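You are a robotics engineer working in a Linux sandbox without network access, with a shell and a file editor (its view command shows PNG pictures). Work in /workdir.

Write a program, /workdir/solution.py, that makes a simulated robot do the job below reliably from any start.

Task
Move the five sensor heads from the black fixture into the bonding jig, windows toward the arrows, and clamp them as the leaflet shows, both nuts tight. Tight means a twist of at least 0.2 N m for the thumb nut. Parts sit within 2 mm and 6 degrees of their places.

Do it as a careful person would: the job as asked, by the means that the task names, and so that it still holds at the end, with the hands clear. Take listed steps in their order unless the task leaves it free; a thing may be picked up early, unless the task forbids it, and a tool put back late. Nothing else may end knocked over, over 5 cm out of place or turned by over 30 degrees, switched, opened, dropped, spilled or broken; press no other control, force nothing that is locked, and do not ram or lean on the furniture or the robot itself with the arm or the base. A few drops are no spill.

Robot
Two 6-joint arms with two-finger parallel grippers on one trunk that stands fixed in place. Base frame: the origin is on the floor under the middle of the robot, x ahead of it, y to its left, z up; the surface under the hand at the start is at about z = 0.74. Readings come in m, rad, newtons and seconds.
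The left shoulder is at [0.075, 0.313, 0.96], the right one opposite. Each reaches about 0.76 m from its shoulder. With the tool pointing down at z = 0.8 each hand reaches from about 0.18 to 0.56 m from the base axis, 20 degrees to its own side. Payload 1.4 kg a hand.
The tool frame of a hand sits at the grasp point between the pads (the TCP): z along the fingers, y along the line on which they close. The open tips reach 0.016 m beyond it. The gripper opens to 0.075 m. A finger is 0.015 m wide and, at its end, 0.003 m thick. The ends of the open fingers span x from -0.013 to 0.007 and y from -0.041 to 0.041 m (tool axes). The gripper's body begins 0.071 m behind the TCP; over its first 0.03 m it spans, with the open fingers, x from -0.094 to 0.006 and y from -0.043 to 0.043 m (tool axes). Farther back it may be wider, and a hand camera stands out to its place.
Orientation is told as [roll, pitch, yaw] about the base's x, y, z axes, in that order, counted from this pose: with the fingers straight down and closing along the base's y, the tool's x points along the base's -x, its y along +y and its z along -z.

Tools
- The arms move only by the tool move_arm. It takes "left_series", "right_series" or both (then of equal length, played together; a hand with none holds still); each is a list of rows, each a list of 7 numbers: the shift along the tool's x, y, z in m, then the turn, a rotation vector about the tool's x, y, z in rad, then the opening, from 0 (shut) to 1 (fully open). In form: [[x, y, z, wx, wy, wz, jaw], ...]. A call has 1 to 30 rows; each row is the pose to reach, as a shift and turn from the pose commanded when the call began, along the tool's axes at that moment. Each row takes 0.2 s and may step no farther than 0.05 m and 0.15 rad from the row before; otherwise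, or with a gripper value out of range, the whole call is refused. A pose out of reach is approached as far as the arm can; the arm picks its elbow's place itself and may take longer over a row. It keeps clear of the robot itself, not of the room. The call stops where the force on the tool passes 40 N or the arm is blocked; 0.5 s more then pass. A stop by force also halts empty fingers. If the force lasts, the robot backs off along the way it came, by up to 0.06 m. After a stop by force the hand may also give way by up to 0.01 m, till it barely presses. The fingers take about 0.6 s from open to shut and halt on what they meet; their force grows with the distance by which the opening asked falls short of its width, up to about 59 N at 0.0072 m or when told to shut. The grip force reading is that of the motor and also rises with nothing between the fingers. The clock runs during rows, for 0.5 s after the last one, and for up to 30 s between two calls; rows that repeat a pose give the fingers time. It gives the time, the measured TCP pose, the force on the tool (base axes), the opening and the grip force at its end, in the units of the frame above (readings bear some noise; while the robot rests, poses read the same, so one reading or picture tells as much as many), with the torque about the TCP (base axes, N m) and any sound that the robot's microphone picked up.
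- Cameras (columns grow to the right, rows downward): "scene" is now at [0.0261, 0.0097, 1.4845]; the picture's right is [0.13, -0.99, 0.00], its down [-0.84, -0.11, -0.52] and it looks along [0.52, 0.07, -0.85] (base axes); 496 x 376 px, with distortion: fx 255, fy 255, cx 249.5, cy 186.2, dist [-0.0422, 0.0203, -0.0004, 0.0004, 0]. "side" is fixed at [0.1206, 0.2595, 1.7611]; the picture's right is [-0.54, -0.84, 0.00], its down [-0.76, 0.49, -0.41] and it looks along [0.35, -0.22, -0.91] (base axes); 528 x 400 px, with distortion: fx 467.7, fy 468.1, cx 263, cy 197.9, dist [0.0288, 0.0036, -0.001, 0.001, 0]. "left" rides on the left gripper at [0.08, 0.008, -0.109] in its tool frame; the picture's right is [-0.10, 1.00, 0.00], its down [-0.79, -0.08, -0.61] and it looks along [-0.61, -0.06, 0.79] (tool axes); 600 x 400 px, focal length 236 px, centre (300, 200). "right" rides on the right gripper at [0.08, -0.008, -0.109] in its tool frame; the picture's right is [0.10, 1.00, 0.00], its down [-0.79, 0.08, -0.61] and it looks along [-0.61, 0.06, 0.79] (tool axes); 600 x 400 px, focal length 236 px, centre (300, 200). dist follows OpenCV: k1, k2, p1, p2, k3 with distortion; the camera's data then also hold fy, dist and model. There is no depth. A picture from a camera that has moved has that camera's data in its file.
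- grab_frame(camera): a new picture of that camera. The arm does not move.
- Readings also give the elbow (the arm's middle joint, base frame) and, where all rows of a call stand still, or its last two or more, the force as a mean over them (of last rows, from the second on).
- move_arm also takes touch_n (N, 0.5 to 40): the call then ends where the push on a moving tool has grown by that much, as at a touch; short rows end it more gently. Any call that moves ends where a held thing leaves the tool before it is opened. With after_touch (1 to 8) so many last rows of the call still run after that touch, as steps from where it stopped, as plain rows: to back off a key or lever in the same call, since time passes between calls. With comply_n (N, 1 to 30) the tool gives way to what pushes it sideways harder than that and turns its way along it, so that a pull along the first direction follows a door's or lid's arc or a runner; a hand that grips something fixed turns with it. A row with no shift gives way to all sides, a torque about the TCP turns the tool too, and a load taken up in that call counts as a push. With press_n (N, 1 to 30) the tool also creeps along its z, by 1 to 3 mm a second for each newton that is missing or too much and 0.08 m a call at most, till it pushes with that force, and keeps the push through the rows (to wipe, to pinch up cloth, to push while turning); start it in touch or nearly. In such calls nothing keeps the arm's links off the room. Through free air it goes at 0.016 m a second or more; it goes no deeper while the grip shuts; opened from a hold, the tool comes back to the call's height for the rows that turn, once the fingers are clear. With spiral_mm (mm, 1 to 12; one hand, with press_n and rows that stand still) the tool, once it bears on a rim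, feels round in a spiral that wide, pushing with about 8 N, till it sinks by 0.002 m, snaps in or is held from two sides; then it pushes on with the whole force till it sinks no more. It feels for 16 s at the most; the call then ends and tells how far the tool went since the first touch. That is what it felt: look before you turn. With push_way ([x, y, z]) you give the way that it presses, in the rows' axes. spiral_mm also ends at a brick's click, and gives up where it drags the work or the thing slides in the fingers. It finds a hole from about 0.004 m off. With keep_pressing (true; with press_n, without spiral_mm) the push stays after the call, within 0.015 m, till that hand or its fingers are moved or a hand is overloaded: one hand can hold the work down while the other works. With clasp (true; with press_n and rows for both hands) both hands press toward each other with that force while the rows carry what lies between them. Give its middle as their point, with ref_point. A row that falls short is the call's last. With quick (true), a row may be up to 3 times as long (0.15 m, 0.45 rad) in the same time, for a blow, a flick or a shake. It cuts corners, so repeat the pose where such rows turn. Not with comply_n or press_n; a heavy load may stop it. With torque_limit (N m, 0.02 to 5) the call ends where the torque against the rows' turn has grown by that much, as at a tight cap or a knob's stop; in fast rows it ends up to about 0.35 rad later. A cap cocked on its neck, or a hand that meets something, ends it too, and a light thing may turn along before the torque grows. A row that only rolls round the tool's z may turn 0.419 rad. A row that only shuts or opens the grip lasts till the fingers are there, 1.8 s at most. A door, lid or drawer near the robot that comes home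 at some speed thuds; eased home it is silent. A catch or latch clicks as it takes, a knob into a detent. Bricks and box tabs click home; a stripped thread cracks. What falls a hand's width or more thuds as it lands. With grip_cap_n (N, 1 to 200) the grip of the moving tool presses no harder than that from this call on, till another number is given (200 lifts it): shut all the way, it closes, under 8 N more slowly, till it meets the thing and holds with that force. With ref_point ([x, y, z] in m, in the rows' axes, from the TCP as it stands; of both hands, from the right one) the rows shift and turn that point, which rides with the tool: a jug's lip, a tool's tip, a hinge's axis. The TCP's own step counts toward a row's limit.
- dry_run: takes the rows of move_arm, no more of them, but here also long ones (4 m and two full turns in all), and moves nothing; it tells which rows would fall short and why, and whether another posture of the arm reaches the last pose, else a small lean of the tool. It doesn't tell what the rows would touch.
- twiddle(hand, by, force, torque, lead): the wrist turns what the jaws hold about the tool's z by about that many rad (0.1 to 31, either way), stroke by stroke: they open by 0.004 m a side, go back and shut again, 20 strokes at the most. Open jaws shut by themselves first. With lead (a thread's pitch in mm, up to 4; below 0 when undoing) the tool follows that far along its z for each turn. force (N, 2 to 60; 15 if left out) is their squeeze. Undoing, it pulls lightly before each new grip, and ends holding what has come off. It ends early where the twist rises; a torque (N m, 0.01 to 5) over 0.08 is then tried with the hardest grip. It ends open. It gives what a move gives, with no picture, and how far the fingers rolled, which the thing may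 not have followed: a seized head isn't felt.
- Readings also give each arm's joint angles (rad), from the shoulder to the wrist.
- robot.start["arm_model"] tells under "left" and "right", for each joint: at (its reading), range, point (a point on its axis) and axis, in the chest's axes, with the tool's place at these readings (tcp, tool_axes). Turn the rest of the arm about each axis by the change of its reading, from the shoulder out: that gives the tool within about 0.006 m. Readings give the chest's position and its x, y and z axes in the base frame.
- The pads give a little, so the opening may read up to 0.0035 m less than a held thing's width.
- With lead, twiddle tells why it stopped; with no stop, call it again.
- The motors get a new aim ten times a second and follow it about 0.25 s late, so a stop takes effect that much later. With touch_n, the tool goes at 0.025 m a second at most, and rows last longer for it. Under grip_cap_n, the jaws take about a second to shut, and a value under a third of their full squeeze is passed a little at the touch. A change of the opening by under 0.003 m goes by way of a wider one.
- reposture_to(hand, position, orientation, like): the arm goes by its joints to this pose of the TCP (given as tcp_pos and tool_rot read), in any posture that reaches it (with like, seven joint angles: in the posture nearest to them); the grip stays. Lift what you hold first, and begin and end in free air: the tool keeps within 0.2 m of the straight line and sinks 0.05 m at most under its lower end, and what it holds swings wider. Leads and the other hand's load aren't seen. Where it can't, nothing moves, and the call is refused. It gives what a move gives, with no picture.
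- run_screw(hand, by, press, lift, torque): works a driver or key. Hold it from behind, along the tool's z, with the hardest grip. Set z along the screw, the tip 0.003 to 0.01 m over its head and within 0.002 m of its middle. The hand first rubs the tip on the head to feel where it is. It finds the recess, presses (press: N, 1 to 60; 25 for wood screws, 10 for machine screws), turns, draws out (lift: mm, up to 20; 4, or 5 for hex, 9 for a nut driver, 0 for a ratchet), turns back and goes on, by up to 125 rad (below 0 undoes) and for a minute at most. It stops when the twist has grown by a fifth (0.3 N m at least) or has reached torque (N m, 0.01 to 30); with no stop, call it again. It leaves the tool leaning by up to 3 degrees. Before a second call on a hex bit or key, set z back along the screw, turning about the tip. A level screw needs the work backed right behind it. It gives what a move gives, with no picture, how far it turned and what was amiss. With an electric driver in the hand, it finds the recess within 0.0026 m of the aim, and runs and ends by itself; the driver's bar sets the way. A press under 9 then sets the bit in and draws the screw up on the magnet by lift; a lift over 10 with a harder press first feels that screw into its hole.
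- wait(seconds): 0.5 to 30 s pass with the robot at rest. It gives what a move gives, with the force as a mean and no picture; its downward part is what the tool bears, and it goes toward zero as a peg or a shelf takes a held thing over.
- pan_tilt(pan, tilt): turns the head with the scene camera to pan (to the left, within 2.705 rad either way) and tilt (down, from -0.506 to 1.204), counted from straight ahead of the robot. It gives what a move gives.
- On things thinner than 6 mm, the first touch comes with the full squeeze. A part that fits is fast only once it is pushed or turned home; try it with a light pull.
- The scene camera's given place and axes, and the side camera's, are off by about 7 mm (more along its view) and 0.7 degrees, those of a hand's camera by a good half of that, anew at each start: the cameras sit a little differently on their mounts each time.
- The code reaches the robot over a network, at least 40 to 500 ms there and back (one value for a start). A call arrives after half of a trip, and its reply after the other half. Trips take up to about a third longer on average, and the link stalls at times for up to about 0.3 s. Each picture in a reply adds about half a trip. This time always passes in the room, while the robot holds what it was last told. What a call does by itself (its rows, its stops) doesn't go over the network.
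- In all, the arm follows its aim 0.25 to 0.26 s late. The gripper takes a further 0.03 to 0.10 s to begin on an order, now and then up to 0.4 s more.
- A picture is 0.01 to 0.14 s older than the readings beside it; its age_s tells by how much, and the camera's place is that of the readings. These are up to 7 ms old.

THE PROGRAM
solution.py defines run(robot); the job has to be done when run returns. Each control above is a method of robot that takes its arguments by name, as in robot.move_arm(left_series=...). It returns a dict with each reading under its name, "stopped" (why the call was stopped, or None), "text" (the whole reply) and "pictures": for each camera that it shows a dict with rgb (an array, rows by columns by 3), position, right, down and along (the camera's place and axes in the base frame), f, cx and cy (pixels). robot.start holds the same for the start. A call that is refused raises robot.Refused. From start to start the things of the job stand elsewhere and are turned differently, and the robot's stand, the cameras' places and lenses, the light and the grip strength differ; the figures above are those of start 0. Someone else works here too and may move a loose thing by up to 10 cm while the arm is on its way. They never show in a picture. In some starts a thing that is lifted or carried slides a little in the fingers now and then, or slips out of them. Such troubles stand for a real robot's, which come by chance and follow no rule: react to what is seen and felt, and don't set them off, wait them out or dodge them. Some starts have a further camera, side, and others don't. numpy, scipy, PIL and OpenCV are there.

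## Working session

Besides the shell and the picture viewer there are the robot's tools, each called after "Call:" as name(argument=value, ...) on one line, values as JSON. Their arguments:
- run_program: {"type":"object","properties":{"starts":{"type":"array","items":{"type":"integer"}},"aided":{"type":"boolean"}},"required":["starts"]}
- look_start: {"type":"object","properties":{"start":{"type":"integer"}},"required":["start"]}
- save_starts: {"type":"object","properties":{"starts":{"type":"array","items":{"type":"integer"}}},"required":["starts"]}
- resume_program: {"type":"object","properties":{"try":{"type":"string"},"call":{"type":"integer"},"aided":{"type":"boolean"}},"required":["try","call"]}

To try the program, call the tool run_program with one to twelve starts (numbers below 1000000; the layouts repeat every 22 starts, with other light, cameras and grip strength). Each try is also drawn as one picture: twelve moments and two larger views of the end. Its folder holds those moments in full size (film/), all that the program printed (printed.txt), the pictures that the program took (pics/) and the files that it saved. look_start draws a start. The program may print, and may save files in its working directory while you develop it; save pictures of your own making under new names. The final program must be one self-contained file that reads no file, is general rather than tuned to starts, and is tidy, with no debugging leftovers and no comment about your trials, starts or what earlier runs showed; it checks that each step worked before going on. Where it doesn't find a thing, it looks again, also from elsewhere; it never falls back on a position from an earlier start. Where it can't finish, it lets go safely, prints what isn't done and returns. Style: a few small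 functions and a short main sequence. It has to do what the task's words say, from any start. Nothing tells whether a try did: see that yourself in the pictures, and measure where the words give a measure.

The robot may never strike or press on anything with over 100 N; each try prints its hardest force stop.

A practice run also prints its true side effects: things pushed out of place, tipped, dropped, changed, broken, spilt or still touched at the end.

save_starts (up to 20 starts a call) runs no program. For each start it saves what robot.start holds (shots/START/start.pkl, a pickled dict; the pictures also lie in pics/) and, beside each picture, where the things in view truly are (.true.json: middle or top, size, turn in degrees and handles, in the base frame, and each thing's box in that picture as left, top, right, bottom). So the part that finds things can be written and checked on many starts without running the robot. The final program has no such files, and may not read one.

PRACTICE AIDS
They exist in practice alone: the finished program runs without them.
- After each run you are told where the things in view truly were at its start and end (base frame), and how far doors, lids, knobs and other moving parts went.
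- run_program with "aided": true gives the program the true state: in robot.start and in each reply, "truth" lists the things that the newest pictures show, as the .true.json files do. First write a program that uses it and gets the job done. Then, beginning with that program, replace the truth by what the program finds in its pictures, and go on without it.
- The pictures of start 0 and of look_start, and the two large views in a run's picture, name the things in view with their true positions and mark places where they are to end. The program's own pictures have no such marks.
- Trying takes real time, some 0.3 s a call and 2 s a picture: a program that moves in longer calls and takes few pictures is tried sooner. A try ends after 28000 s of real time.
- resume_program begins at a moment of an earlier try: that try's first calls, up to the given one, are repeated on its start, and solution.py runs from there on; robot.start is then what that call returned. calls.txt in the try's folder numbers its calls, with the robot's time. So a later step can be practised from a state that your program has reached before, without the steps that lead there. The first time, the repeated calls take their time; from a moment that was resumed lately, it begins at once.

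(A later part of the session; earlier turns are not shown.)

```bash
cd /workdir; cat src/c_*.py src/d_*.py
```

```text
# ---------------------------------------------------------------- the arms

LINKS = [(0, 0, 0), (.02, 0, 0), (0, 0, .264), (-.06, 0, .245), (0, 0, .074), (0, 0, 0)]
AXES = np.array([EZ, EY, EY, EY, EX, EZ])
REACH = np.array([.044, 0, .16635])
LOWEST, HIGHEST = np.array([-2, -1.5, .58, -1.52, -1.5, -2.04]), np.array([2, 2, 3, 1.52, 1.5, 2.04])
SHOULDER = np.eye(6)[1]
BIAS = np.array([0, -6, -5, 0, -2, 0]) * 1e-3
FRICTION = np.array([8, 0, 16, 17, 14, 16]) * 1e-3
STICTION = np.array([15, 44, 25, 24, 22, 23]) * 1e-3
FINE = np.array([1.5, 1.5, 1.5, .9, .9, 2]) * 1e-3
PLAY = np.array([2.6, .5, .7, .3, 1.6, 1.3]) * 1e-3
ERRORS = np.r_[[.01, .01, .01, .06, .05, .03], [.03] * 6, spread(1, .7), spread(np.array([15, 15, 3]), np.array([.3, .3, 1.5]))]


def forward(q):
    """The tool's pose at joint angles q, and how it moves (in its own axes) with each joint."""
    T, joints = np.eye(4), []
    for link, axis, angle in zip(LINKS, AXES, q):
        T = T @ pose(link, axis * angle)
        joints.append(np.r_[T[:3, 3], T[:3, :3] @ axis])
    T = T @ pose(REACH)
    places, axes = np.hsplit(np.array(joints), 2)
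    return T, np.hstack([np.cross(axes, T[:3, 3] - places) @ T[:3, :3], axes @ T[:3, :3]]).T


def backward(T):
    """The joint angles of a tool pose, elbow up; out of reach, the arm is stretched toward it."""
    x, y, z = T[:3, 3] - T[:3, :3] @ REACH
    yaw = np.arctan2(y, x)
    M = flat(0, 0, 0, -yaw) @ T
    pitch = np.arctan2(M[0, 2], M[2, 2]) % (2 * np.pi)
    out, up = np.hypot(x, y) - .02 - .074 * np.sin(pitch), z - .074 * np.cos(pitch)
    upper, fore, crook = .264, np.hypot(.06, .245), np.arctan2(.06, .245)
    bend = np.arccos(np.clip((out ** 2 + up ** 2 - upper ** 2 - fore ** 2) / (2 * upper * fore), -1, 1))
    bend = max(bend, LOWEST[2] + .04 - crook)
    shoulder = np.arctan2(out, up) - np.arctan2(fore * np.sin(bend), upper + fore * np.cos(bend))
    elbow = bend + crook
    return np.array([yaw, shoulder, elbow, pitch - shoulder - elbow, -np.arcsin(M[1, 2]), np.arctan2(M[1, 0], M[1, 1])])


def friction(q):
    """How far each joint trails its command; the shoulder does so the more, the farther the arm reaches."""
    return FRICTION + SHOULDER * .064 * np.hypot(*forward(q)[0][:2, 3])


def levers(q):
    """How far the weight of the hand hangs out from each joint."""
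    T, J = forward(q)
    return -(T[:3, :3] @ (carried(pose((-.03, 0, -.1))) @ J)[:3])[2]


TIP = np.array([7, 0, 15.5]) * MM
FINGER = np.array([(x, y, z) for z, back, thick in ((16, -4, 3), (0, -20, 7), (-22, -45, 15), (-60, -94, 26))
                   for x in (back, 7) for y in (0, thick)]) * MM
PALM = np.array(list(itertools.product((-94, 7), (-50, 50), (-62, -130)))) * MM
CAMERA = block(24, 24, -24, 0) * MM


def tap(step):
    """How far beyond its friction a joint is tapped to move it by step."""
    return step + np.sqrt(step * .006)


def camera_pose(data):
    axes = Rotation.from_matrix(np.array([data["right"], data["down"], data["along"]]).T)
    return pose(data["position"], axes.as_rotvec())


def fingers(gap):
    return [(FINGER + (0, gap / 2, 0)) * (1, side, 1) for side in (-1, 1)]


class Arm:
    """An arm with its hand camera. It learns from pictures of the jig where its tool truly is."""

    def __init__(self, robot, side):
        self.robot, self.side, self.sign = robot, side, 1 if side == "left" else -1
        self.base = pose((.06, .3 * self.sign, .96))
        self.root, self.errors, self.fix, self.views = self.base, np.zeros(len(ERRORS)), np.eye(4), []
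        self.held, self.grip, self.fixed, self.rest = None, None, False, None
        self.jaw, self.command, self.astray, self.stiction = 1.0, None, True, np.outer((1, 1), STICTION)
        self.read(robot.start)
        self.mount = inv(self.base @ forward(self.q)[0]) @ camera_pose(robot.start["pictures"][side])

    def read(self, reply):
        """Takes over a reply's readings; the tool's pose adds digits to the joint angles."""
        a = np.array(reply[self.side + "_joint angles"])
        q = np.array([-self.sign * a[0], a[1], a[3], a[4], -self.sign * (a[5] - np.pi / 2), -self.sign * a[6]])
        turn = Rotation.from_euler("xyz", reply[self.side + "_tool_rot"]).as_rotvec()
        T, J = forward(q)
        miss = twist(inv(self.base @ T) @ pose(reply[self.side + "_tcp_pos"], turn) @ downward(0))
        w = np.array([5, 5, 5, 1, 1, 1.])
        self.q = q + np.linalg.lstsq(np.vstack([J * w[:, None], np.eye(6)]), np.r_[w * miss, np.zeros(6)])[0]
        push = 0 if self.command is None else self.command - self.q - BIAS
        self.link = self.q - PLAY * np.clip(push / friction(self.q), -1, 1)
        self.gap, self.torque = reply[self.side + "_finger_gap"], reply[self.side + "_wrist_torque"][2]
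        self.stopped = reply["stopped"] or ("out of reach" in reply["text"] and "out of reach")

    # where the tool is

    def model(self, link):
        """The tool's true pose, and how it changes with the joints and with the arm's errors."""
        offset, sag, hand, stand = self.errors.reshape(4, 6)
        lever, X = levers(link), pose(hand[:3], hand[3:])
        T, J = forward(link + offset + sag * lever)
        J = carried(X) @ J
        return self.root @ pose(stand[:3], stand[3:]) @ T @ X, J, np.hstack([J, J * lever, np.eye(6), carried(T @ X)])

    def learn(self, tool):
        """Fits the arm's errors to one more pose at which the tool was seen."""
        if all(np.abs(self.link - link).max() > .05 for link, _ in self.views):
            self.views.append((self.link, tool))
            w = 1 / spread(.7, .2)
            for _ in range(2):
                A, b = [np.diag(1 / ERRORS)], [-self.errors / ERRORS]
                for link, seen in self.views:
                    T, _, change = self.model(link)
                    A.append(change * w[:, None])
                    b.append(twist(inv(T) @ seen) * w)
                self.errors += np.linalg.lstsq(np.vstack(A), np.concatenate(b))[0]

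    @property
    def tool(self):
        return self.fix @ self.model(self.link)[0]

    def joints(self, T):
        """The joint angles that put the tool at T."""
        offset, sag, hand, stand = self.errors.reshape(4, 6)
        q = backward(inv(self.fix @ self.root @ pose(stand[:3], stand[3:])) @ T @ inv(pose(hand[:3], hand[3:])))
        return q - offset - sag * levers(q)

    def room(self, T):
        """How far each joint is from its limits with the tool at T."""
        offset, _, hand, stand = self.errors.reshape(4, 6)
        q = backward(inv(self.root @ pose(stand[:3], stand[3:])) @ T @ pose(-hand[:3], -hand[3:])) - offset * (1, 1, 0, 1, 1, 1)
        return np.minimum(q - LOWEST, HIGHEST - q)

    def grab(self):
        return self.robot.grab_frame(camera=self.side)["pictures"][self.side]

    def picture(self, data, bodies=()):
        hand = [solid(apply(self.tool, points)) for points in (*fingers(self.gap), PALM)]
        return Picture(data, self.tool @ self.mount, [*hand, *map(solid, bodies)])

    # moving

    def send(self, commands, jaw=None, hold=2, **options):
        """Commands the joints through a series of angles."""
        self.jaw = self.jaw if jaw is None else float(np.clip(jaw / .075, 0, 1))
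        series = [self.command]
        for q in np.clip(commands, LOWEST, HIGHEST):
            step = twist(inv(forward(series[-1])[0]) @ forward(q)[0])
            rows = max(norm(step[:3]) / .046, norm(step[3:]) / .14, np.abs(q - series[-1]).max() / .15)
            series += list(np.linspace(series[-1], q, 2 + int(rows))[1:])
        series = series[1:] + series[-1:] * hold
        for part in np.array_split(series, 1 + len(series) // 22):
            origin = inv(forward(self.command)[0])
            rows = [[*twist(origin @ forward(q)[0]).tolist(), self.jaw] for q in part]
            self.command = part[-1]
            self.read(self.robot.move_arm(**{self.side + "_series": rows}, **options))
            if self.stopped:
                self.command, self.astray = self.q, True
                raise Trouble(f"the {self.side} arm stopped: {self.stopped}")

    def follow(self, path, **options):
        """Takes the joints through a series of angles, leading each by its friction."""
        way = np.clip(np.diff([self.q, *path], axis=0) / .002, -1, 1)
        self.send(path + BIAS + way * [friction(q) for q in path], **options)
        self.rest = self.link + BIAS

    def line(self, start, end, step):
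        """Joint angles that take the tool from start to end, round the shoulder and turning about the upright."""
        ends = []
        for T in start, end:
            x, y, z = T[:3, 3] - self.root[:3, 3]
            yaw, roll, pitch = Rotation.from_matrix(T[:3, :3] @ downward(0)[:3, :3]).as_euler("ZXY")
            bearing = np.arctan2(y, x)
            ends.append(np.array([np.hypot(x, y), z, bearing, wrapped(yaw - bearing), roll, -pitch]))
        n = 1 + int((np.abs(ends[1] - ends[0]) * (1, 1, .5, .3, .3, .3)).max() / step)
        return [self.joints(pose(self.root[:3, 3] + (r * np.cos(bearing), r * np.sin(bearing), z)) @
                            downward(bearing + yaw, lean, roll))
                for r, z, bearing, yaw, roll, lean in np.linspace(*ends, n + 1)[1:]]

    def slide(self, T, step=.01, **options):
        self.follow(self.line(self.tool, T, step), **options)

    def travel(self, T, height=.09, **options):
        """Goes to T by way of a height that clears all on the table."""
        stops = [self.tool, *(pose((0, 0, max(0, height - X[2, 3]))) @ X for X in (self.tool, T)), T]
        path = [q for a, b, step in zip(stops, stops[1:], (.02, .035, .012)) for q in self.line(a, b, step)]
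        self.follow(path, hold=3, **options)

    def repost(self, T):
        """Goes to a pose of the readings by the joints, which also settles what is commanded."""
        self.command = q = backward(inv(self.base) @ T)
        like = [-self.sign * q[0], q[1], 0, q[2], q[3], np.pi / 2 - self.sign * q[4], -self.sign * q[5]]
        turn = Rotation.from_matrix((T @ inv(downward(0)))[:3, :3]).as_euler("xyz")
        self.read(self.robot.reposture_to(hand=self.side, position=T[:3, 3].tolist(), orientation=turn.tolist(),
                                          like=list(map(float, like))))
        self.astray = False

    def park(self):
        """Goes out of the scene camera's view."""
        parking = pose((.19, .55 * self.sign, .96)) @ downward(self.sign * 1.0)
        if self.command is not None and norm(self.base @ forward(self.q)[0] - parking) > .2:
            self.travel(self.root @ inv(self.base) @ parking)
        if self.astray:
            self.repost(parking)

    def swing(self, link, height):
        """The joint angles at which the shoulder alone has brought the tool to some height."""
        for _ in range(3):
            T, J, _ = self.model(link)
            link = link + SHOULDER * (height - (self.fix @ T)[2, 3]) / (T[2, :3] @ J[:3, 1])
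        return link

    def sink(self, depth):
        """Lowers or lifts the tool slowly by the shoulder alone, which keeps it true to its arc."""
        step = self.swing(self.link, self.tool[2, 3] - depth)[1] - self.link[1]
        leads = np.sign(step) * friction(self.q)[1] + np.linspace(0, step, 2 + int(abs(step) / .007))[1:]
        self.send(self.rest + leads[:, None] * SHOULDER)
        self.rest[1] = self.link[1] + BIAS[1]

    def sink_to(self, height):
        """Lowers the tool nearly to some height, and taps it down the rest of the way."""
        self.sink(self.tool[2, 3] - height - MM)
        for lead in np.arange(1.35, 2.2, .11):
            if self.tool[2, 3] - height > 1.3 * MM:
                self.send([self.rest + lead * friction(self.q) * SHOULDER, self.rest], hold=0)
                self.rest[1] = self.link[1] + BIAS[1]

    def bear(self, depth):
        """Lowers the tool by depth, and on by enough to be sure that it bears on what lies there."""
        self.sink(depth + 9 * friction(self.q)[1] ** 2)

    def set_gap(self, gap):
        self.send([self.rest], jaw=gap, hold=4)

    def correction(self, goal, tolerance, about):
        """The joint steps after which the shoulder alone takes the tool to goal, by the wrist alone where that
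        will do, and by how many tolerances it would miss now. These are for a frame that rides on the tool."""
        T, J, _ = self.model(self.swing(self.link, goal[2, 3]))
        W = carried(about) / tolerance[:, None]
        miss, J = W @ twist(inv(self.fix @ T) @ goal), W @ J
        for moved in (0, 1, 0, 1, 1, 1), (1, 1, 0, 1, 1, 1):
            step = np.linalg.solve((J * moved).T @ (J * moved) + np.eye(6) / .3 ** 2, (J * moved).T @ miss)
            if norm(miss - J @ step) < .75:
                break
        return step * (1 - SHOULDER), norm(miss)

    def nudge(self, step, taps=2):
        """Moves some joints by a small step, in short taps that just break their friction."""
        goal = self.link + step
        for least in (FINE, *[2 * FINE] * (taps - 1)):
            before = self.link
            way = np.sign(goal - before) * (np.abs(goal - before) > least) * (np.abs(step) > FINE)
            if not way.any():
                break
            miss, side = (goal - before) * way, ((way > 0).astype(int), np.arange(6))
            start = np.where(way, before + BIAS, self.rest)
            self.send(start + way * np.array([self.stiction[side] + tap(miss), miss]), hold=0)
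            self.rest = np.where(way, self.link + BIAS, self.rest)
            self.stiction[side] += np.clip(tap(miss) - tap((way * (self.link - before)).clip(0)), -.006, .006) / 2
# ---------------------------------------------------------------- calibration

def viewpoint(arm, target, turn=0.0, lean=.2, distance=.2, above=.12):
    """A tool pose from which the camera sees target beside the fingers, turned from straight out."""
    x, y = np.asarray(target[:2]) - arm.root[:2, 3]
    for turn, lean, distance in np.linspace((turn, lean, distance), (turn / 3, .8, distance + .08), 12):
        T = downward(np.arctan2(y, x) + turn, lean)
        T[:3, 3] = target - apply(T @ arm.mount, np.array([0, -above - .12, 1]) * distance)
        if arm.room(T).min() > .12:
            break
    return T


def find_fingertips(arm, shots):
    """Corrects the camera's place on the hand by where the open fingers end in its pictures."""
    grey = np.max([shot["rgb"][140:230, 190:410] for shot in shots], axis=(0, 3)).astype(float)
    tips = []
    for k, half in enumerate(np.hsplit(cv2.resize(grey, None, fx=4, fy=4, interpolation=cv2.INTER_CUBIC), 2)):
        level = .45 * np.percentile(half[:60], 25) + .55 * np.percentile(half[-60:], 10)
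        labels = cv2.connectedComponents((half < level).astype(np.uint8))[1]
        v, u = np.nonzero(labels == np.bincount(labels[-1])[1:].argmax() + 1)
        tips.append(((u[v < v.min() + 8].mean() + .5) / 4 + 189.5 + 110 * k, v.min() / 4 + 139.5))
    rays = np.c_[(np.array(tips) - (shots[0]["cx"], shots[0]["cy"])) / shots[0]["f"], (1, 1)] @ arm.mount[:3, :3].T
    depths = np.linalg.lstsq((rays * [[-1], [1]]).T, (arm.gap + 4 * MM) * EY)[0]
    arm.mount[:3, 3] = TIP - depths @ rays / 2


def calibrate(arm):
    """Looks at the jig from several sides, to learn where the fingers and the camera truly are."""
    tour = []
    for turn, lean, distance in ((-.4, .3, .26), (-.9, .2, .2), (-.4, .6, .2), (0, .15, .19), (.5, .5, .21), (1.1, .3, .2)):
        arm.travel(viewpoint(arm, np.zeros(3), -arm.sign * turn, lean, distance), jaw=.075)
        tour.append((arm.link, arm.grab()))
    find_fingertips(arm, [shot for _, shot in tour])
    for arm.link, shot in tour:
        picture, fits = arm.picture(shot), []
        for a, b in itertools.product(range(-2, 3) if len(arm.views) < 2 else (-.5, 0, .5), repeat=2):
            guess = picture.camera @ pose(turn=(a * .05, b * .05, 0)) @ inv(picture.camera)
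            fits.append(picture.fit(JIG_EDGES, guess, spread(20, 6), (12, 12, 8, 4, 2, 1.5)))
        jig, matched = max(fits, key=lambda fit: fit[1].sum())
        if matched.mean() > .65:
            arm.learn(inv(jig) @ arm.tool)
    if len(arm.views) < 4:
        raise Trouble(f"the {arm.side} camera does not find the jig")
```

```bash
cd /workdir; cat src/e_*.py src/f_*.py src/g_*.py
```

```text
# ---------------------------------------------------------------- finding things on the table

CELL = 2 * MM


class Thing:
    """A part, the pose it was last seen in, and how far off that may be."""

    def __init__(self, kind, T, rough=True):
        self.kind, self.pose, self.rough = kind, T, rough

    def body(self):
        length, width, height = self.kind.size
        if self.kind is NUT or (self.rough and self.kind is not BAR):
            radius = (length if self.kind is NUT else np.hypot(length, width)) / 2 + self.rough * 2 * MM
            return apply(self.pose, [(x, y, z) for x, y in circle(radius, n=12) for z in (0, height)])
        return apply(self.pose, block(length + self.rough * 6 * MM, width + self.rough * 6 * MM, 0, height))


class TopView:
    """A picture laid flat on the table, and how much warmer, greener and lighter than the table each place is."""

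    def __init__(self, picture):
        self.picture = picture
        x, y = np.meshgrid(np.arange(-.32, .36, CELL), np.arange(-.72, .66, CELL), indexing="ij")
        self.places = np.dstack([x, y, 0 * x])
        px, self.shown = picture.project(self.places)
        for planes in picture.screens:
            self.shown[self.shown] = ~hidden(planes, picture.camera[:3, 3], self.places[self.shown], 6 * MM)
        shade = np.log(picture.colours(px) + 12)
        middle = shade[self.shown & (np.abs(x) < .2) & (np.abs(y) < .45)]
        shade = shade - np.median(middle[middle @ BLUER >= np.percentile(middle @ BLUER, 40)], 0)
        self.warm, self.green, self.light = (cv2.blur(shade @ tint, (2, 2)) for tint in (-BLUER, GREENER, BRIGHTER))
        self.grey = (self.warm > .15) & (self.warm < .55) & (np.abs(self.green) < .07) & (self.light > -.55)

    def patches(self, mask, height, closing=1, opening=3):
        """The pose, length, width and cells of each patch of a mask, taken to lie at some height."""
        mask = (mask & self.shown).astype(np.uint8)
        for operation, size in (cv2.MORPH_CLOSE, closing), (cv2.MORPH_OPEN, opening):
            mask = cv2.morphologyEx(mask, operation, np.ones((size, size)))
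        count, labels = cv2.connectedComponents(mask)
        for cells in (labels == k for k in range(1, count)):
            (x, y), sides, angle = cv2.minAreaRect(self.raised(self.places[cells], height)[:, :2].astype(np.float32))
            yield flat(x, y, height, (angle + 90 * (sides[0] < sides[1])) * DEG), max(sides), min(sides), cells

    def raised(self, places, height):
        eye = self.picture.camera[:3, 3]
        return eye + (places - eye) * (height - eye[2]) / (places[..., 2:] - eye[2])

    def oblongs(self, mask, height, length, width):
        """The poses of the patches that have about this size, the likeliest first."""
        found = [(abs(np.log(a / length)) + abs(np.log(b / width)), T) for T, a, b, _ in self.patches(mask, height, 5, 5)]
        return [T for miss, T in sorted(found, key=lambda item: item[0]) if miss < .6]


def find_jig(picture):
    """The jig's pose: a grey plate of the right size whose edges fit, with its blue arrows toward -x."""
    view = TopView(picture)
    for T in view.oblongs(view.grey, 0, .27, .096):
        ways = [T @ pose(turn=turn * EZ) for turn in (np.pi / 2, -np.pi / 2)]
        arrows = np.array([[(x, y, 0) for x in (-28, -25, -22)] for y in POCKETS]) * MM
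        T = max(ways, key=lambda T: (np.log(picture.colours(picture.project(apply(T, arrows))[0]) + 12) @ BLUER).max(1).sum())
        doubt = spread(np.array([10, 10, 3]), np.array([.3, .3, 3]))
        jig, matched = max((picture.fit(JIG_EDGES, T @ flat(x, 0, 0), doubt, (5, 5, 3, 2, 1.5)) for x in (-.005, 0, .005)),
                           key=lambda fit: fit[1].sum())
        if matched.mean() > .5:
            return jig
    return None


def find_leaflet(view):
    """The body of the leaflet's stand, from the near edge of its big white face."""
    for _, length, width, cells in view.patches(view.grey & (view.light > -.25) & (view.places[..., 0] > .05), TABLE, 5, 9):
        if .3 < length < .8 and np.abs(view.places[cells][:, 1]).min() < .3:
            outline = view.raised(view.places[cells], TABLE)[:, :2]
            ring = outline[ConvexHull(outline).vertices]
            a, b = max(zip(ring, np.roll(ring, -1, 0)), key=lambda side: side[0][1] - side[1][1])
            T = flat(*(a + b) / 2, TABLE, np.arctan2(b[0] - a[0], a[1] - b[1]))
            across = apply(inv(T), np.c_[outline, 0 * outline[:, 0]])
            ends = across[across[:, 0] < .015, 1]
            return [apply(T, [(x, y, z) for x, z in ((0, 0), (.19, 0), (.09, .27)) for y in (ends.min(), ends.max())])]
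    return []


class Scenery:
    """The fixture, the tray and the leaflet: what the hands must clear and what parts may lie on."""

    def __init__(self, view):
        self.leaflet = find_leaflet(view)
        self.blocks, self.trays = list(JIG_BLOCKS), []
        for T in view.oblongs((view.light < -.7) & (view.green < .25), 14 * MM, .21, .085)[:1]:
            guesses = [flat(*T[:2, 3], 0, heading(T) + np.pi / 2) @ flat(x, y, 0) for x in (-.005, .005) for y in (-.01, 0, .01)]
            doubt = spread(np.array([10, 10, .3]), np.array([.3, .3, 3]))
            T = max((view.picture.fit(FIXTURE_EDGES, T, doubt, (5, 3, 2, 1.5)) for T in guesses), key=lambda fit: fit[1].sum())[0]
            self.fixture = T
            self.blocks += [apply(T, corners) for corners in FIXTURE_BLOCKS]
        self.rims = []
        for T in view.oblongs((view.warm > .25) & (view.green < -.055), TABLE + 6 * MM, .25, .14)[:1]:
            self.tray = T
            self.blocks.append(apply(T, block(250, 140, -6, -2) * MM))
            self.rims += [apply(T, (block(250, 6, -6, 2) + (0, y, 0)) * MM) for y in (-69, 69)]
            self.rims += [apply(T, (block(6, 140, -6, 2) + (x, 0, 0)) * MM) for x in (-124, 124)]
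        self.tops = [(corners[:, 2].max(), solid(corners)) for corners in self.blocks]

    def level(self, x, y):
        """The height of what a part at this place lies on."""
        return max([TABLE, *(top for top, planes in self.tops if outside(planes, np.array([x, y, top - MM])) < 0)])

    def rest(self, view, kind, T):
        """The pose of a part that a patch at T shows, on whatever lies under it."""
        for level in sorted({TABLE, *(top for top, _ in self.tops)}, reverse=True):
            x, y, _ = view.raised(T[:3, 3], level + .6 * kind.size[2])
            if self.level(x, y) >= level:
                return flat(x, y, level, heading(T))

    def parts(self, view):
        """The parts that a top view shows."""
        found = []
        for T, length, width, cells in view.patches(view.warm > .7, 0):
            brass = np.median(view.green[cells] / view.warm[cells] - .15 * (view.warm[cells] - 1)) > .095
            found += [(NUT if brass else PAD, T)] * (.01 < length < .08)
        found += [(BAR, T) for T, length, _, _ in view.patches(view.green > .28, 0, 5) if length > .12]
        colourful = cv2.dilate(((view.warm > .7) | (view.green > .28)).astype(np.uint8), np.ones((9, 9))) > 0
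        found += [(HEAD, T) for T, length, width, cells in view.patches(view.grey & ~colourful, 0)
                  if length < .034 and width > .009 and view.light[cells].std() > .06]
        eye = view.picture.camera[:3, 3]
        return [Thing(kind, self.rest(view, kind, T)) for kind, T in found
                if not any(hidden(solid(body), eye, T[None, :3, 3], 3 * MM)[0] for body in self.leaflet)]
# ---------------------------------------------------------------- choosing grips

PINCH = np.array([3, 0, 13]) * MM


def dots(corners, step):
    """Points along all lines between some corners."""
    return np.vstack([np.linspace(a, b, 2 + int(norm(b - a) / step)) for a, b in itertools.combinations(corners, 2)])


FINGER_DOTS = np.vstack([dots(FINGER[k:k + 8], step * MM) for k, step in ((0, 4), (4, 7), (8, 14))])
PALM_DOTS, CAMERA_DOTS = dots(PALM, .03), dots(CAMERA, .015)


class Grip:
    """A way to hold a part: the tool's pose in the part's frame as it shuts, and once the part has settled
    between the fingers; the width held, how awkward that is, and whether it is fine enough to seat the part."""

    def __init__(self, kind, yaw, lean, roll, along, higher):
        across = abs(np.sin(yaw)) > .5
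        self.kind, self.yaw, self.lean, self.roll, self.along = kind, yaw, lean, roll, along
        self.width, self.height = kind.size[0 if across else 1], kind.grip_height + higher
        self.cost = ((lean / DEG - 18) ** 2 / 200 + (roll / DEG) ** 2 / 60 + across +
                     6 * abs(along) / kind.size[0] + higher / MM)
        self.fine = lean <= 35 * DEG and not higher and (
            -.06 < along < -.03 if kind is BAR else abs(roll) < 10 * DEG and along >= 0)
        self.take, self.keep = downward(yaw, lean, roll), downward(yaw, lean)
        for T in self.take, self.keep:
            T[:3, 3] = along * flat(0, 0, 0, yaw)[:3, 0] - apply(T, PINCH)
            T[2, 3] += self.height - apply(T, np.vstack(fingers(self.width)))[:, 2].min()

    def opening(self, arm, T):
        """An opening with which the fingers pass the part as the shoulder's arc brings them down to T."""
        ray = T[:3, 3] - arm.root[:3, 3]
        slant = abs(ray[2] * (ray[:2] @ T[:2, 1]) / (ray[:2] @ ray[:2]))
        return self.width + 9 * MM + 2 * slant * (self.kind.size[2] - self.height)


def grips(kind):
    yaws = {HEAD: (0, 90, 180, 270), PAD: (0, 90)}.get(kind, (0,))
    alongs = {BAR: range(-72, 73, 18), PAD: (0, -5), NUT: (2,)}.get(kind, (0,))
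    ways = itertools.product(yaws, range(5, 56, 5), range(-24, 25, 8), alongs, (0, 3) if kind in (PAD, NUT) else (0,))
    return sorted((Grip(kind, yaw * DEG, lean * DEG, roll * DEG, along * MM, higher * MM)
                   for yaw, lean, roll, along, higher in ways), key=lambda grip: grip.cost)


GRIPS = {kind: grips(kind) for kind in (HEAD, PAD, BAR, NUT)}


def clearance(arm, grip, T, tool, solids):
    """How near a hand comes to the table or to some bodies as it holds a part at T; none if they hide the part."""
    points = [(FINGER_DOTS + (0, grip.opening(arm, T @ tool) / 2, 0)) * (1, side, 1) for side in (-1, 1)]
    points = apply(T @ tool, np.vstack([*points, PALM_DOTS, apply(arm.mount, CAMERA_DOTS)]))
    eye, middle = (T @ tool @ arm.mount)[:3, 3], apply(T, [.7 * grip.kind.size * EZ])
    if any(hidden(planes, eye, middle, 0)[0] for planes in solids):
        return 0
    return min(points[:, 2].min() - TABLE, *(outside(planes, points).min() for planes in solids))


def easiest(arm, grip, poses, tool, solids, limit):
    """Of some poses of a part, that in which a hand holds it most easily, with the cost, if that is under limit.
    A stretched arm counts against a pose, for its elbow is unsteady."""
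    best, reachable = (limit, None), []
    for T in poses:
        room, (x, y) = arm.room(T @ tool), T[:2, 3] - arm.root[:2, 3]
        turned = wrapped(heading(T) + grip.yaw - np.arctan2(y, x))
        cost = 2 * max(0, 1 - room.min() / .3) ** 2 + 24 * max(0, .52 - room[2]) ** 2 + turned ** 2 / 8
        reachable += [(cost, T)] * int(room.min() > .07)
    for cost, T in sorted(reachable, key=lambda item: item[0]):
        if cost < best[0]:
            clear = clearance(arm, grip, T, tool, solids)
            cost += 2 * max(0, 1 - clear / (2 * MM)) if clear > .5 * MM else np.inf
            best = min(best, (cost, T), key=lambda item: item[0])
    return best


class Move:
    """The cheapest way to take a part from where it lies to one of some poses in one go."""

    def __init__(self, arms, kind, source, targets, solids, fine=False, limit=30.0):
        self.cost, self.arm = limit, None
        sources, targets = kind.alike(source), [T for target in targets for T in kind.alike(target)]
        for grip, arm in itertools.product(GRIPS[kind], arms):
            if grip.cost < self.cost and (grip.fine or not fine):
                take, source = easiest(arm, grip, sources, grip.take, solids, self.cost - grip.cost)
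                if source is not None:
                    keep, target = easiest(arm, grip, targets, grip.keep, solids, self.cost - grip.cost - take)
                    if target is not None:
                        self.cost, self.arm, self.grip = grip.cost + take + keep, arm, grip
                        self.source, self.target = source, target


def free_spots(bench, thing):
    """Poses on the table before the jig in which a part lies well clear of all else, the handiest first."""
    solids, outline = bench.solids(thing), dots(thing.kind.corners, .01)
    yaws = {HEAD: range(0, 360, 45), PAD: range(0, 180, 45), BAR: (70, 90, 110), NUT: (0,)}[thing.kind]
    middle = np.mean([arm.root[:2, 3] for arm in bench.arms], 0) + (.32, 0)
    places = sorted(itertools.product(np.arange(-.1, -.23, -.03), np.arange(-.24, .25, .04)), key=lambda xy: norm(xy - middle))
    for x, y in places:
        poses = [flat(x, y, TABLE, yaw * DEG) for yaw in yaws]
        yield from (T for T in poses if min(outside(planes, apply(T, outline)).min() for planes in solids) > .022)


def plan(bench, thing, seat):
    """A part's next move: to its seat, or to a free spot from which that is much easier."""
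    kind, solids = thing.kind, bench.solids(thing)
    best = Move(bench.arms, kind, thing.pose, [seat], solids, True)
    total = best.cost - 1.5
    for spot in itertools.islice(free_spots(bench, thing), 16):
        if total < 1.5:
            break
        then = Move(bench.arms, kind, spot, [seat], solids, True, total)
        first = Move(bench.arms, kind, thing.pose, [spot], solids, limit=2 * (total - then.cost))
        if then.arm and first.arm:
            best, total = first, then.cost + first.cost / 2
    if not best.arm:
        raise Trouble(f"no hand can take the {kind.name} where it lies")
    return best
# ---------------------------------------------------------------- the bench

class Bench:
    """The two arms and all that is known about the table."""

    def __init__(self, robot):
        self.robot, self.placed, self.loose, self.strays = robot, [], [], []
        self.arms = [Arm(robot, side) for side in ("left", "right")]
        self.park()
        for pan, tilt in (0, 1.0), (0, .85), (.3, 1.0), (-.3, 1.0):
            robot.pan_tilt(pan=pan, tilt=tilt)
            shot = robot.grab_frame(camera="scene")["pictures"]["scene"]
            jig = find_jig(Picture(shot, inv(flat(.5, 0, .74 - TABLE)) @ camera_pose(shot)))
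            if jig is not None:
                break
        else:
            raise Trouble("the jig is not to be seen")
        world = inv(flat(.5, 0, .74 - TABLE) @ jig)
        self.camera = world @ camera_pose(shot)
        self.scenery = Scenery(TopView(Picture(shot, self.camera)))
        for arm in self.arms:
            arm.root = flat(*(world @ flat(0, 0, .74 - TABLE))[:2, 3], TABLE - .74, heading(world)) @ arm.base
            calibrate(arm)
            arm.park()

    def park(self, but=None):
        for arm in self.arms:
            if arm is not but:
                arm.park()

    def nearest(self, thing):
        return min(self.arms, key=lambda arm: norm(arm.root[:2, 3] - thing.pose[:2, 3]))

    def survey(self):
        """Finds the loose parts with the scene camera."""
        self.park()
        view = TopView(Picture(self.robot.grab_frame(camera="scene")["pictures"]["scene"], self.camera))
        self.loose = [thing for thing in self.scenery.parts(view) if not self.in_jig(thing)]
        note('survey', loose=[(t.kind.name, t.pose) for t in self.loose])

    def in_jig(self, thing):
        eye = self.camera[:3, 3]
        middle = apply(thing.pose, thing.kind.size * EZ * .6)
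        return any(hidden(solid(other.body()), eye, middle[None], 2 * MM)[0] for other in self.placed)

    def solids(self, but):
        scenery = self.scenery
        things = [thing.body() for thing in self.placed + self.loose if thing is not but]
        return [solid(body) for body in scenery.blocks + scenery.rims + scenery.leaflet + things]

    def look(self, arm, *at):
        """A picture by a hand's camera, of some things; where it shows the jig, that tells where the tool is."""
        arm.fix, shot = np.eye(4), arm.grab()
        others = [thing.body() for thing in self.placed + self.loose if thing not in (*at, arm.held)]
        fixture = self.scenery.blocks[len(JIG_BLOCKS):][:1]
        held = [apply(arm.tool @ arm.hold, arm.held.kind.corners)] if arm.held else []
        jig, matched = arm.picture(shot, others + held + fixture).fit(JIG_EDGES, np.eye(4), spread(1.5, .5), about=arm.tool)
        arm.fixed = matched.mean() > .6 and matched.sum() > 60
        if arm.fixed:
            tool = inv(jig) @ arm.tool
            if matched.sum() > 200:
                arm.learn(tool)
            arm.fix = tool @ inv(arm.tool)
        note('look', side=arm.side, tool=arm.tool, cam=arm.tool @ arm.mount, gap=arm.gap, fixed=arm.fixed, share=matched.mean(), count=matched.sum())
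        return arm.picture(shot, others)
```

```bash
cd /workdir; cat src/h_*.py src/i_*.py
```

```text
# ---------------------------------------------------------------- looking closely

def locate(arm, picture, thing, span, turns=(0,)):
    """Finds a part in a hand's picture, near where it lay and at that level; tells whether it is there."""
    doubt = spread(np.array([span / 4 / MM, span / 4 / MM, .1 if arm.fixed else .6]), np.array([.05, .05, 10]))
    T, share = picture.find(thing.kind, [thing.pose @ pose(turn=turn * EZ) for turn in turns], span, doubt)
    note('locate', kind=thing.kind.name, T=T, before=thing.pose, share=share, cam=picture.camera)
    if share > .55:
        lift = pose((thing.pose[2, 3] - T[2, 3]) * EZ)
        thing.pose, thing.rough, arm.fix = lift @ T, False, lift @ arm.fix
    return share > .55


def inspect(bench, thing):
    """Takes a close look at a part and its neighbours."""
    arm, place = bench.nearest(thing), thing.pose[:3, 3].copy()
    bench.park(but=arm)
    arm.travel(viewpoint(arm, place, 0, .1, .19, .2), jaw=.075)
    near = [thing, *(other for other in bench.loose if other is not thing and norm(other.pose[:3, 3] - place) < .045)]
    picture = bench.look(arm, *near)
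    for other in near:
        locate(arm, picture, other, .016, other.kind.headings)
    if thing.rough:
        raise Trouble(f"the {thing.kind.name} is not where it was")
    shift = pose((place - thing.pose[:3, 3]) * (not arm.fixed))
    for other in near:
        other.pose = other.pose if other.rough else shift @ other.pose


def examine(bench, arm, thing):
    """Finds a part on the jig from two sides, which tells its height too."""
    mark, A, b = thing.kind.size * EZ * .9, [], []
    for turn, lean in (-.6, .1), (.6, .4):
        arm.travel(viewpoint(arm, thing.pose[:3, 3], turn, lean, .15, .2), jaw=.075)
        picture = bench.look(arm, thing)
        if not (locate(arm, picture, thing, .004) or locate(arm, picture, thing, .014, thing.kind.headings)):
            raise Trouble(f"the {thing.kind.name} is not to be seen on the jig")
        ray = apply(thing.pose, mark) - picture.camera[:3, 3]
        A.append(np.cross(ray / norm(ray), np.eye(3)))
        b.append(A[-1] @ picture.camera[:3, 3])
    thing.pose = flat(*np.linalg.lstsq(np.vstack(A), np.concatenate(b))[0] - mark, heading(thing.pose))


def in_hand(arm, picture):
    """Where the held part is, and the line of sight to it. A picture hardly tells its distance, so that is kept."""
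    kind, T, eye = arm.held.kind, arm.tool @ arm.hold, picture.camera[:3, 3]
    sight = apply(T, kind.size * EZ / 2) - eye
    ray = sight / norm(sight)
    if kind is BAR:
        seen, share = picture.find(kind, [T], .008, spread(np.array([3, 1, 2]), np.array([.5, 3, 1])))
    else:
        side = np.cross(arm.tool[:3, 1], ray) / norm(np.cross(arm.tool[:3, 1], ray))
        about = inv(T) @ pose(eye + sight, Rotation.from_matrix(np.c_[side, np.cross(ray, side), ray]).as_rotvec())
        seen, share = picture.find(kind, [T], .008, spread(np.array([2, 1, .02]), np.array([.5, 1.2, .5])), about)
    note('inhand', kind=kind.name, T=seen, before=T, share=share, cam=picture.camera, moved=tw(inv(T) @ seen))
    if share < .5:
        raise Trouble(f"the {kind.name} is not to be seen between the fingers")
    return seen, ray


# ---------------------------------------------------------------- picking and placing

RISE = 10 * MM


def line_up(arm, aim, tolerance, rise):
    """Nudges a hand, about rise above the pose that aim tells after each look, until its shoulder alone
    can lower it to there."""
    for leeway in 1, 1.2, 1.5, 1.8, 2.1, 2.5, 3, 4, 6:
        goal, about = aim()
        if arm.tool[2, 3] - goal[2, 3] < rise - 6 * MM:
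            arm.sink(arm.tool[2, 3] - goal[2, 3] - rise)
        step, off = arm.correction(goal, tolerance, about)
        note('line', off=off, step=step, height=arm.tool[2, 3] - goal[2, 3])
        if off < leeway:
            return goal
        arm.nudge(step)
    raise Trouble(f"the {arm.side} hand does not come to its aim")


def above(arm, T, height):
    """The pose from which the shoulder alone lowers the tool by height to T."""
    return arm.fix @ arm.model(arm.swing(arm.joints(T), T[2, 3] + height))[0]


def come_beside(bench, arm, thing, grip):
    """Brings the open fingers down on both sides of a part."""
    def aim():
        if not locate(arm, bench.look(arm, thing), thing, .012):
            raise Trouble(f"the {kind.name} is not where it was")
        if kind is NUT:
            thing.pose = flat(*thing.pose[:3, 3], heading(arm.tool @ inv(grip.take)))
        return thing.pose @ grip.take, pose(PINCH)

    kind, rise = thing.kind, thing.kind.size[2] - grip.height + 8 * MM
    bench.park(but=arm)
    arm.travel(above(arm, thing.pose @ grip.take, rise), jaw=grip.opening(arm, thing.pose @ grip.take))
    for _ in range(4):
        goal = line_up(arm, aim, spread(np.array([1.2, 1, 1.2]), np.array([3, 4, 2.5])), rise)
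        arm.sink_to(goal[2, 3])
        high = -aim()[0][2, 3] + arm.tool[2, 3]
        note('depth', high=high, miss=tw(inv(arm.tool) @ thing.pose @ grip.take))
        if (-2 if kind is HEAD else -5) * MM < high < 1.9 * MM:
            return
        arm.sink(-rise + high)
    raise Trouble(f"the fingers do not come down beside the {kind.name}")


def pick(bench, thing, move):
    """Takes a part up and learns how it sits in the hand."""
    arm, grip, kind, thing.pose = move.arm, move.grip, thing.kind, move.source
    come_beside(bench, arm, thing, grip)
    arm.set_gap(grip.width - kind.squeeze)
    note('shut', gap=arm.gap, force=arm.robot.last[arm.side + '_finger_force'])
    if not -2.5 * MM < arm.gap - grip.width < 1 * MM:
        raise Trouble(f"the fingers did not shut on the {kind.name}")
    miss = twist(inv(arm.tool @ pose(PINCH)) @ thing.pose @ grip.take @ pose(PINCH))
    arm.held, arm.grip = thing, grip
    arm.hold = pose(PINCH) @ pose(miss[:3] * (1, 0, 1), miss[4] * EY) @ pose(-PINCH) @ inv(grip.keep)
    note('held', miss=miss / spread(1, 1), fixed=arm.fixed)
    arm.sink(-.014)


def release(arm):
    arm.set_gap(arm.grip.opening(arm, arm.tool))
    arm.held = None
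    arm.sink(-.016)


def put_down(arm, T):
    """Sets the held part down on the table."""
    goal = T @ inv(arm.hold)
    arm.travel(above(arm, goal, .014))
    arm.bear(arm.tool[2, 3] - goal[2, 3])
    arm.held.pose, arm.held.rough = arm.tool @ arm.hold, True
    release(arm)


def lower(bench, arm, T, tolerance, beyond):
    """Lines the held part up with T and lowers it to there, and lightly on; tells where it has come to rest."""
    def aim():
        seen = in_hand(arm, bench.look(arm))[0]
        return T @ inv(seen) @ arm.tool, inv(arm.tool) @ seen

    goal = line_up(arm, aim, tolerance, RISE)
    arm.bear(arm.tool[2, 3] - goal[2, 3] + beyond)
    return in_hand(arm, bench.look(arm))


def gauge(bench, arm, entry):
    """Rests the held part on the rim of its seat, whose known height tells the part's distance from the camera."""
    beside = pose(4.5 * MM * EY) @ entry
    for _ in range(3):
        T, ray = lower(bench, arm, beside, spread(np.array([1.5, 1, 1]), 3), 0)
        high = (T[2, 3] + apply(T, arm.held.kind.corners)[:, 2].min()) / 2 - entry[2, 3]
        note('gauge', high=high, miss=tw(inv(beside) @ T))
        if high > 5 * MM:
            break
        arm.hold = inv(arm.tool) @ pose(-ray * high / ray[2]) @ T
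        arm.sink(-RISE)
        if abs(high) < 2 * MM:
            return
    raise Trouble(f"the {arm.held.kind.name} does not come to rest on its seat")


def insert(bench, arm, seat):
    """Sets the held part into its seat, trying a little to each side where it lands on the rim."""
    kind = arm.held.kind
    entry, turn = pose(kind.entry * EZ) @ seat, {BAR: (2, 1, .25), NUT: (1.5, 1.5, 20)}.get(kind, (3, 3, 1))
    offsets = [(0, 0), (-.7, 0), (.7, 0), (0, .7), (0, -.7), (-1.3, 0), (1.3, 0)]
    arm.travel(above(arm, entry @ inv(arm.hold), RISE + 2 * MM))
    for k in range(12):
        if k % 6 == 0 and kind is not BAR:
            gauge(bench, arm, entry)
        aim = pose(np.r_[offsets[0], 0] * MM) @ entry
        T = lower(bench, arm, aim, spread(np.array([.4, .4, 1]), np.array(turn)), min(kind.entry, 3 * MM))[0]
        if kind is BAR and apply(T, kind.corners[::2])[:, 2].max() < entry[2, 3] - 3 * MM:
            arm.slide(pose(-3 * MM * EZ) @ seat @ inv(T) @ arm.tool, 3 * MM)
            T = in_hand(arm, bench.look(arm))[0]
        note('contact', high=T[2, 3] - seat[2, 3], miss=tw(inv(seat) @ T), aim=offsets[0])
        if T[2, 3] - seat[2, 3] < min(kind.entry * .5, 3 * MM) and norm(T[:2, 3] - seat[:2, 3]) < 2.5 * MM:
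            arm.held.pose = flat(*seat[:3, 3], heading(seat))
            return release(arm)
        if norm(T[:2, 3] - aim[:2, 3]) < .6 * MM:
            offsets.append(offsets.pop(0))
        arm.sink(T[2, 3] - entry[2, 3] - RISE)
    raise Trouble(f"the {kind.name} does not go into its seat")


def let_go(bench, arm):
    """Frees a hand after a step has failed; what it still holds goes to a free spot."""
    if arm.held and arm.gap > arm.grip.width - 3 * MM and "left the tool" not in str(arm.stopped):
        kind, solids = arm.held.kind, bench.solids(arm.held)
        spots = [T for spot in itertools.islice(free_spots(bench, arm.held), 24) for T in kind.alike(spot)]
        spot = easiest(arm, arm.grip, spots, arm.grip.keep, solids, np.inf)[1]
        if spot is None:
            raise Trouble(f"there is no room for the {kind.name}")
        put_down(arm, spot)
    elif arm.jaw < 1 and arm.tool[2, 3] < .08:
        arm.send([arm.command], jaw=arm.gap + 9 * MM, hold=4)
    arm.held = None


# ---------------------------------------------------------------- turning the nuts

TIGHT, SLIPPING = .52, .38


def stroke(arm, nut):
    """A grip for turning a nut, and the headings of the longest clockwise stroke that the arm has room for."""
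    x, y = nut.pose[:2, 3] - arm.root[:2, 3]
    for half, lean in itertools.product(np.arange(1.5, .2, -.25), (20, 25, 30, 35)):
        grip, yaws = Grip(NUT, 0, lean * DEG, 0, 2 * MM, 0), np.arctan2(y, x) + np.arange(half, -half - .01, -.125)
        if all(arm.room(flat(*nut.pose[:3, 3], yaw) @ grip.keep).min() > .15 for yaw in yaws):
            return grip, yaws
    raise Trouble("the thumb nut is out of reach")


def follow_nut(bench, arm, nut, stud):
    """Finds how far down its stud a nut has come."""
    picture = bench.look(arm, nut)
    if not locate(arm, picture, nut, .006):
        raise Trouble("the thumb nut is not to be seen on its stud")
    ray = apply(nut.pose, .012 * EZ) - picture.camera[:3, 3]
    nut.pose = flat(*stud, nut.pose[2, 3] + ray[2] * (stud - nut.pose[:2, 3]) @ ray[:2] / (ray[:2] @ ray[:2]))


def turn_nut(arm, path, rows):
    """Grips a nut and takes the tool along a path, some rows at a time; tells whether the twist rose enough."""
    arm.set_gap(0)
    peak = 0
    for k in range(1, len(path), rows):
        arm.follow([arm.joints(T) for T in path[k:k + rows]])
        note('twist', torque=arm.torque, gap=arm.gap, lag=(arm.command - arm.q) * 1000)
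        if arm.torque > TIGHT or peak > max(arm.torque, SLIPPING):
            return True
        peak = max(peak, arm.torque)
    return False


def tighten(bench, nut):
    """Turns a nut down its stud, stroke by stroke, until it is tight on the bar."""
    arm, stud = bench.nearest(nut), np.array([0, np.sign(nut.pose[1, 3]) * STUDS[1] * MM])
    grip, yaws = stroke(arm, nut)
    nut.pose, lead = flat(*stud, nut.pose[2, 3], yaws[0]), np.zeros(3)
    come_beside(bench, arm, nut, grip)
    follow_nut(bench, arm, nut, stud)
    for _ in range(int(70 / np.ptp(yaws))):
        path = [flat(*nut.pose[:3, 3] - 1.5 * MM * EZ, yaw) @ grip.keep for yaw in yaws]
        tight = turn_nut(arm, path, 2 if nut.pose[2, 3] < BAR_TOP + 1.5 * MM else 12)
        arm.send([arm.command], jaw=grip.width + 11 * MM, hold=4)
        if tight:
            break
        arm.follow([arm.joints(pose(lead + 1.5 * MM * EZ) @ T) for T in path[-2::-1]])
        follow_nut(bench, arm, nut, stud)
        miss = (flat(*nut.pose[:3, 3], yaws[0]) @ grip.keep - arm.tool)[:3, 3]
        lead = np.clip(lead + .7 * miss, -6 * MM, 6 * MM)
        note('stroke', z=nut.pose[2, 3] * 1000, miss=miss * 1000, fixed=arm.fixed)
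    arm.sink(-.018)
    examine(bench, arm, nut)
    note('tight', T=nut.pose, tight=tight)
    if not tight or nut.pose[2, 3] > BAR_TOP + 1.5 * MM:
        raise Trouble("the thumb nut does not come down tight on the bar")
# ---------------------------------------------------------------- the job

SEATS = [*((HEAD, flat(0, y * MM, 3.85 * MM)) for y in POCKETS), *((PAD, flat(0, y * MM, 9.8 * MM)) for y in POCKETS),
         (BAR, flat(0, 0, 20.8 * MM, np.pi / 2)), *((NUT, flat(0, y * MM, 38 * MM)) for y in STUDS)]
BAR_TOP = 31.5 * MM
LOADED = [solid(block(26, 240, 0, 46) * MM)]


def bring_forward(bench):
    """Moves parts from behind the jig to its front, if the loaded jig would be in the hands' way."""
    bench.survey()
    for thing in [thing for thing in bench.loose if thing.kind is not HEAD and thing.pose[0, 3] > .08]:
        inspect(bench, thing)
        spots, solids = list(itertools.islice(free_spots(bench, thing), 8)), bench.solids(thing)
        extra = LOADED if thing.kind is NUT else [solid(block(26, 170, 0, 21) * MM)]
        now, later = (Move(bench.arms, thing.kind, thing.pose, spots, solids + more) for more in ([], extra))
        note('early', what=thing.kind.name, at=thing.pose, now=now.cost, later=later.cost)
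        if later.cost > now.cost + .5:
            pick(bench, thing, now)
            put_down(now.arm, now.target)


def choose(bench, kind, seat):
    """The handiest part of a kind that can be taken, and its next move."""
    bench.survey()
    alike = [thing for thing in bench.loose if thing.kind is kind or {thing.kind, kind} == {PAD, NUT}]
    alike.sort(key=lambda thing: (thing.kind is not kind, norm(thing.pose[:2, 3] - seat[:2, 3] + (.1, 0))))
    strays, bench.strays, trouble = bench.strays, [], Trouble(f"no {kind.name} is to be seen")
    for thing in strays + alike:
        try:
            if thing.rough:
                thing.kind = kind
                inspect(bench, thing)
            return thing, plan(bench, thing, seat)
        except Trouble as why:
            note('skip', why=str(why))
            trouble = why
    raise trouble


def load(bench, kind, seat):
    """Brings a part to its seat, by way of a free spot if need be, and sees that it sits there."""
    for _ in range(4):
        thing, move = choose(bench, kind, seat)
        note('plan', what=kind.name, at=thing.pose, arm=move.arm.side, grip='y%.0f l%.0f r%.0f a%.0f' % (move.grip.yaw / DEG, move.grip.lean / DEG, move.grip.roll / DEG, move.grip.along * 1000), to=move.target, cost=move.cost)
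        pick(bench, thing, move)
        if move.target[2, 3] < 0:
            put_down(move.arm, move.target)
            continue
        below = [other.pose[:2, 3] - seat[:2, 3] for other in bench.placed if kind is PAD and norm(other.pose[:2, 3] - seat[:2, 3]) < .005]
        insert(bench, move.arm, flat(*.7 * sum(below, np.zeros(2)), 0) @ move.target)
        examine(bench, move.arm, thing)
        miss, turn = thing.pose[:3, 3] - seat[:3, 3], wrapped(heading(thing.pose) - heading(seat), 2 * np.pi / len(kind.turns))
        note('seated', what=kind.name, miss=miss * 1000, turn=turn / DEG)
        if norm(miss[:2]) < 1.7 * MM and miss[2] < {BAR: 1.5, NUT: 3}.get(kind, .9) * MM and (kind is NUT or abs(turn) < 4.5 * DEG):
            return bench.placed.append(thing)
        bench.strays.append(thing)
        print('MISPLACED', Spy.n, kind.name, miss * 1000)
    raise Trouble(f"the {kind.name} does not sit in its place")


def persist(bench, step, *args, tries=6):
    """Repeats a step until it works, freeing the hands after each failure."""
    for left in reversed(range(tries)):
        try:
            for arm in bench.arms:
                let_go(bench, arm)
            step(bench, *args)
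            return mark(bench)
        except Trouble as trouble:
            print('TROUBLE', Spy.n, str(trouble)[:90])
            if not left:
                raise


def run(robot):
    if RESUME:
        bench, = restore(robot)
    else:
        bench = Bench(robot)
        persist(bench, bring_forward)
    for kind, seat in SEATS[len(bench.placed):]:
        persist(bench, load, kind, seat)
    for nut in bench.placed[-2:] + bench.placed[-2:-1]:
        persist(bench, tighten, nut)
    bench.park()
    print('DONE')
```

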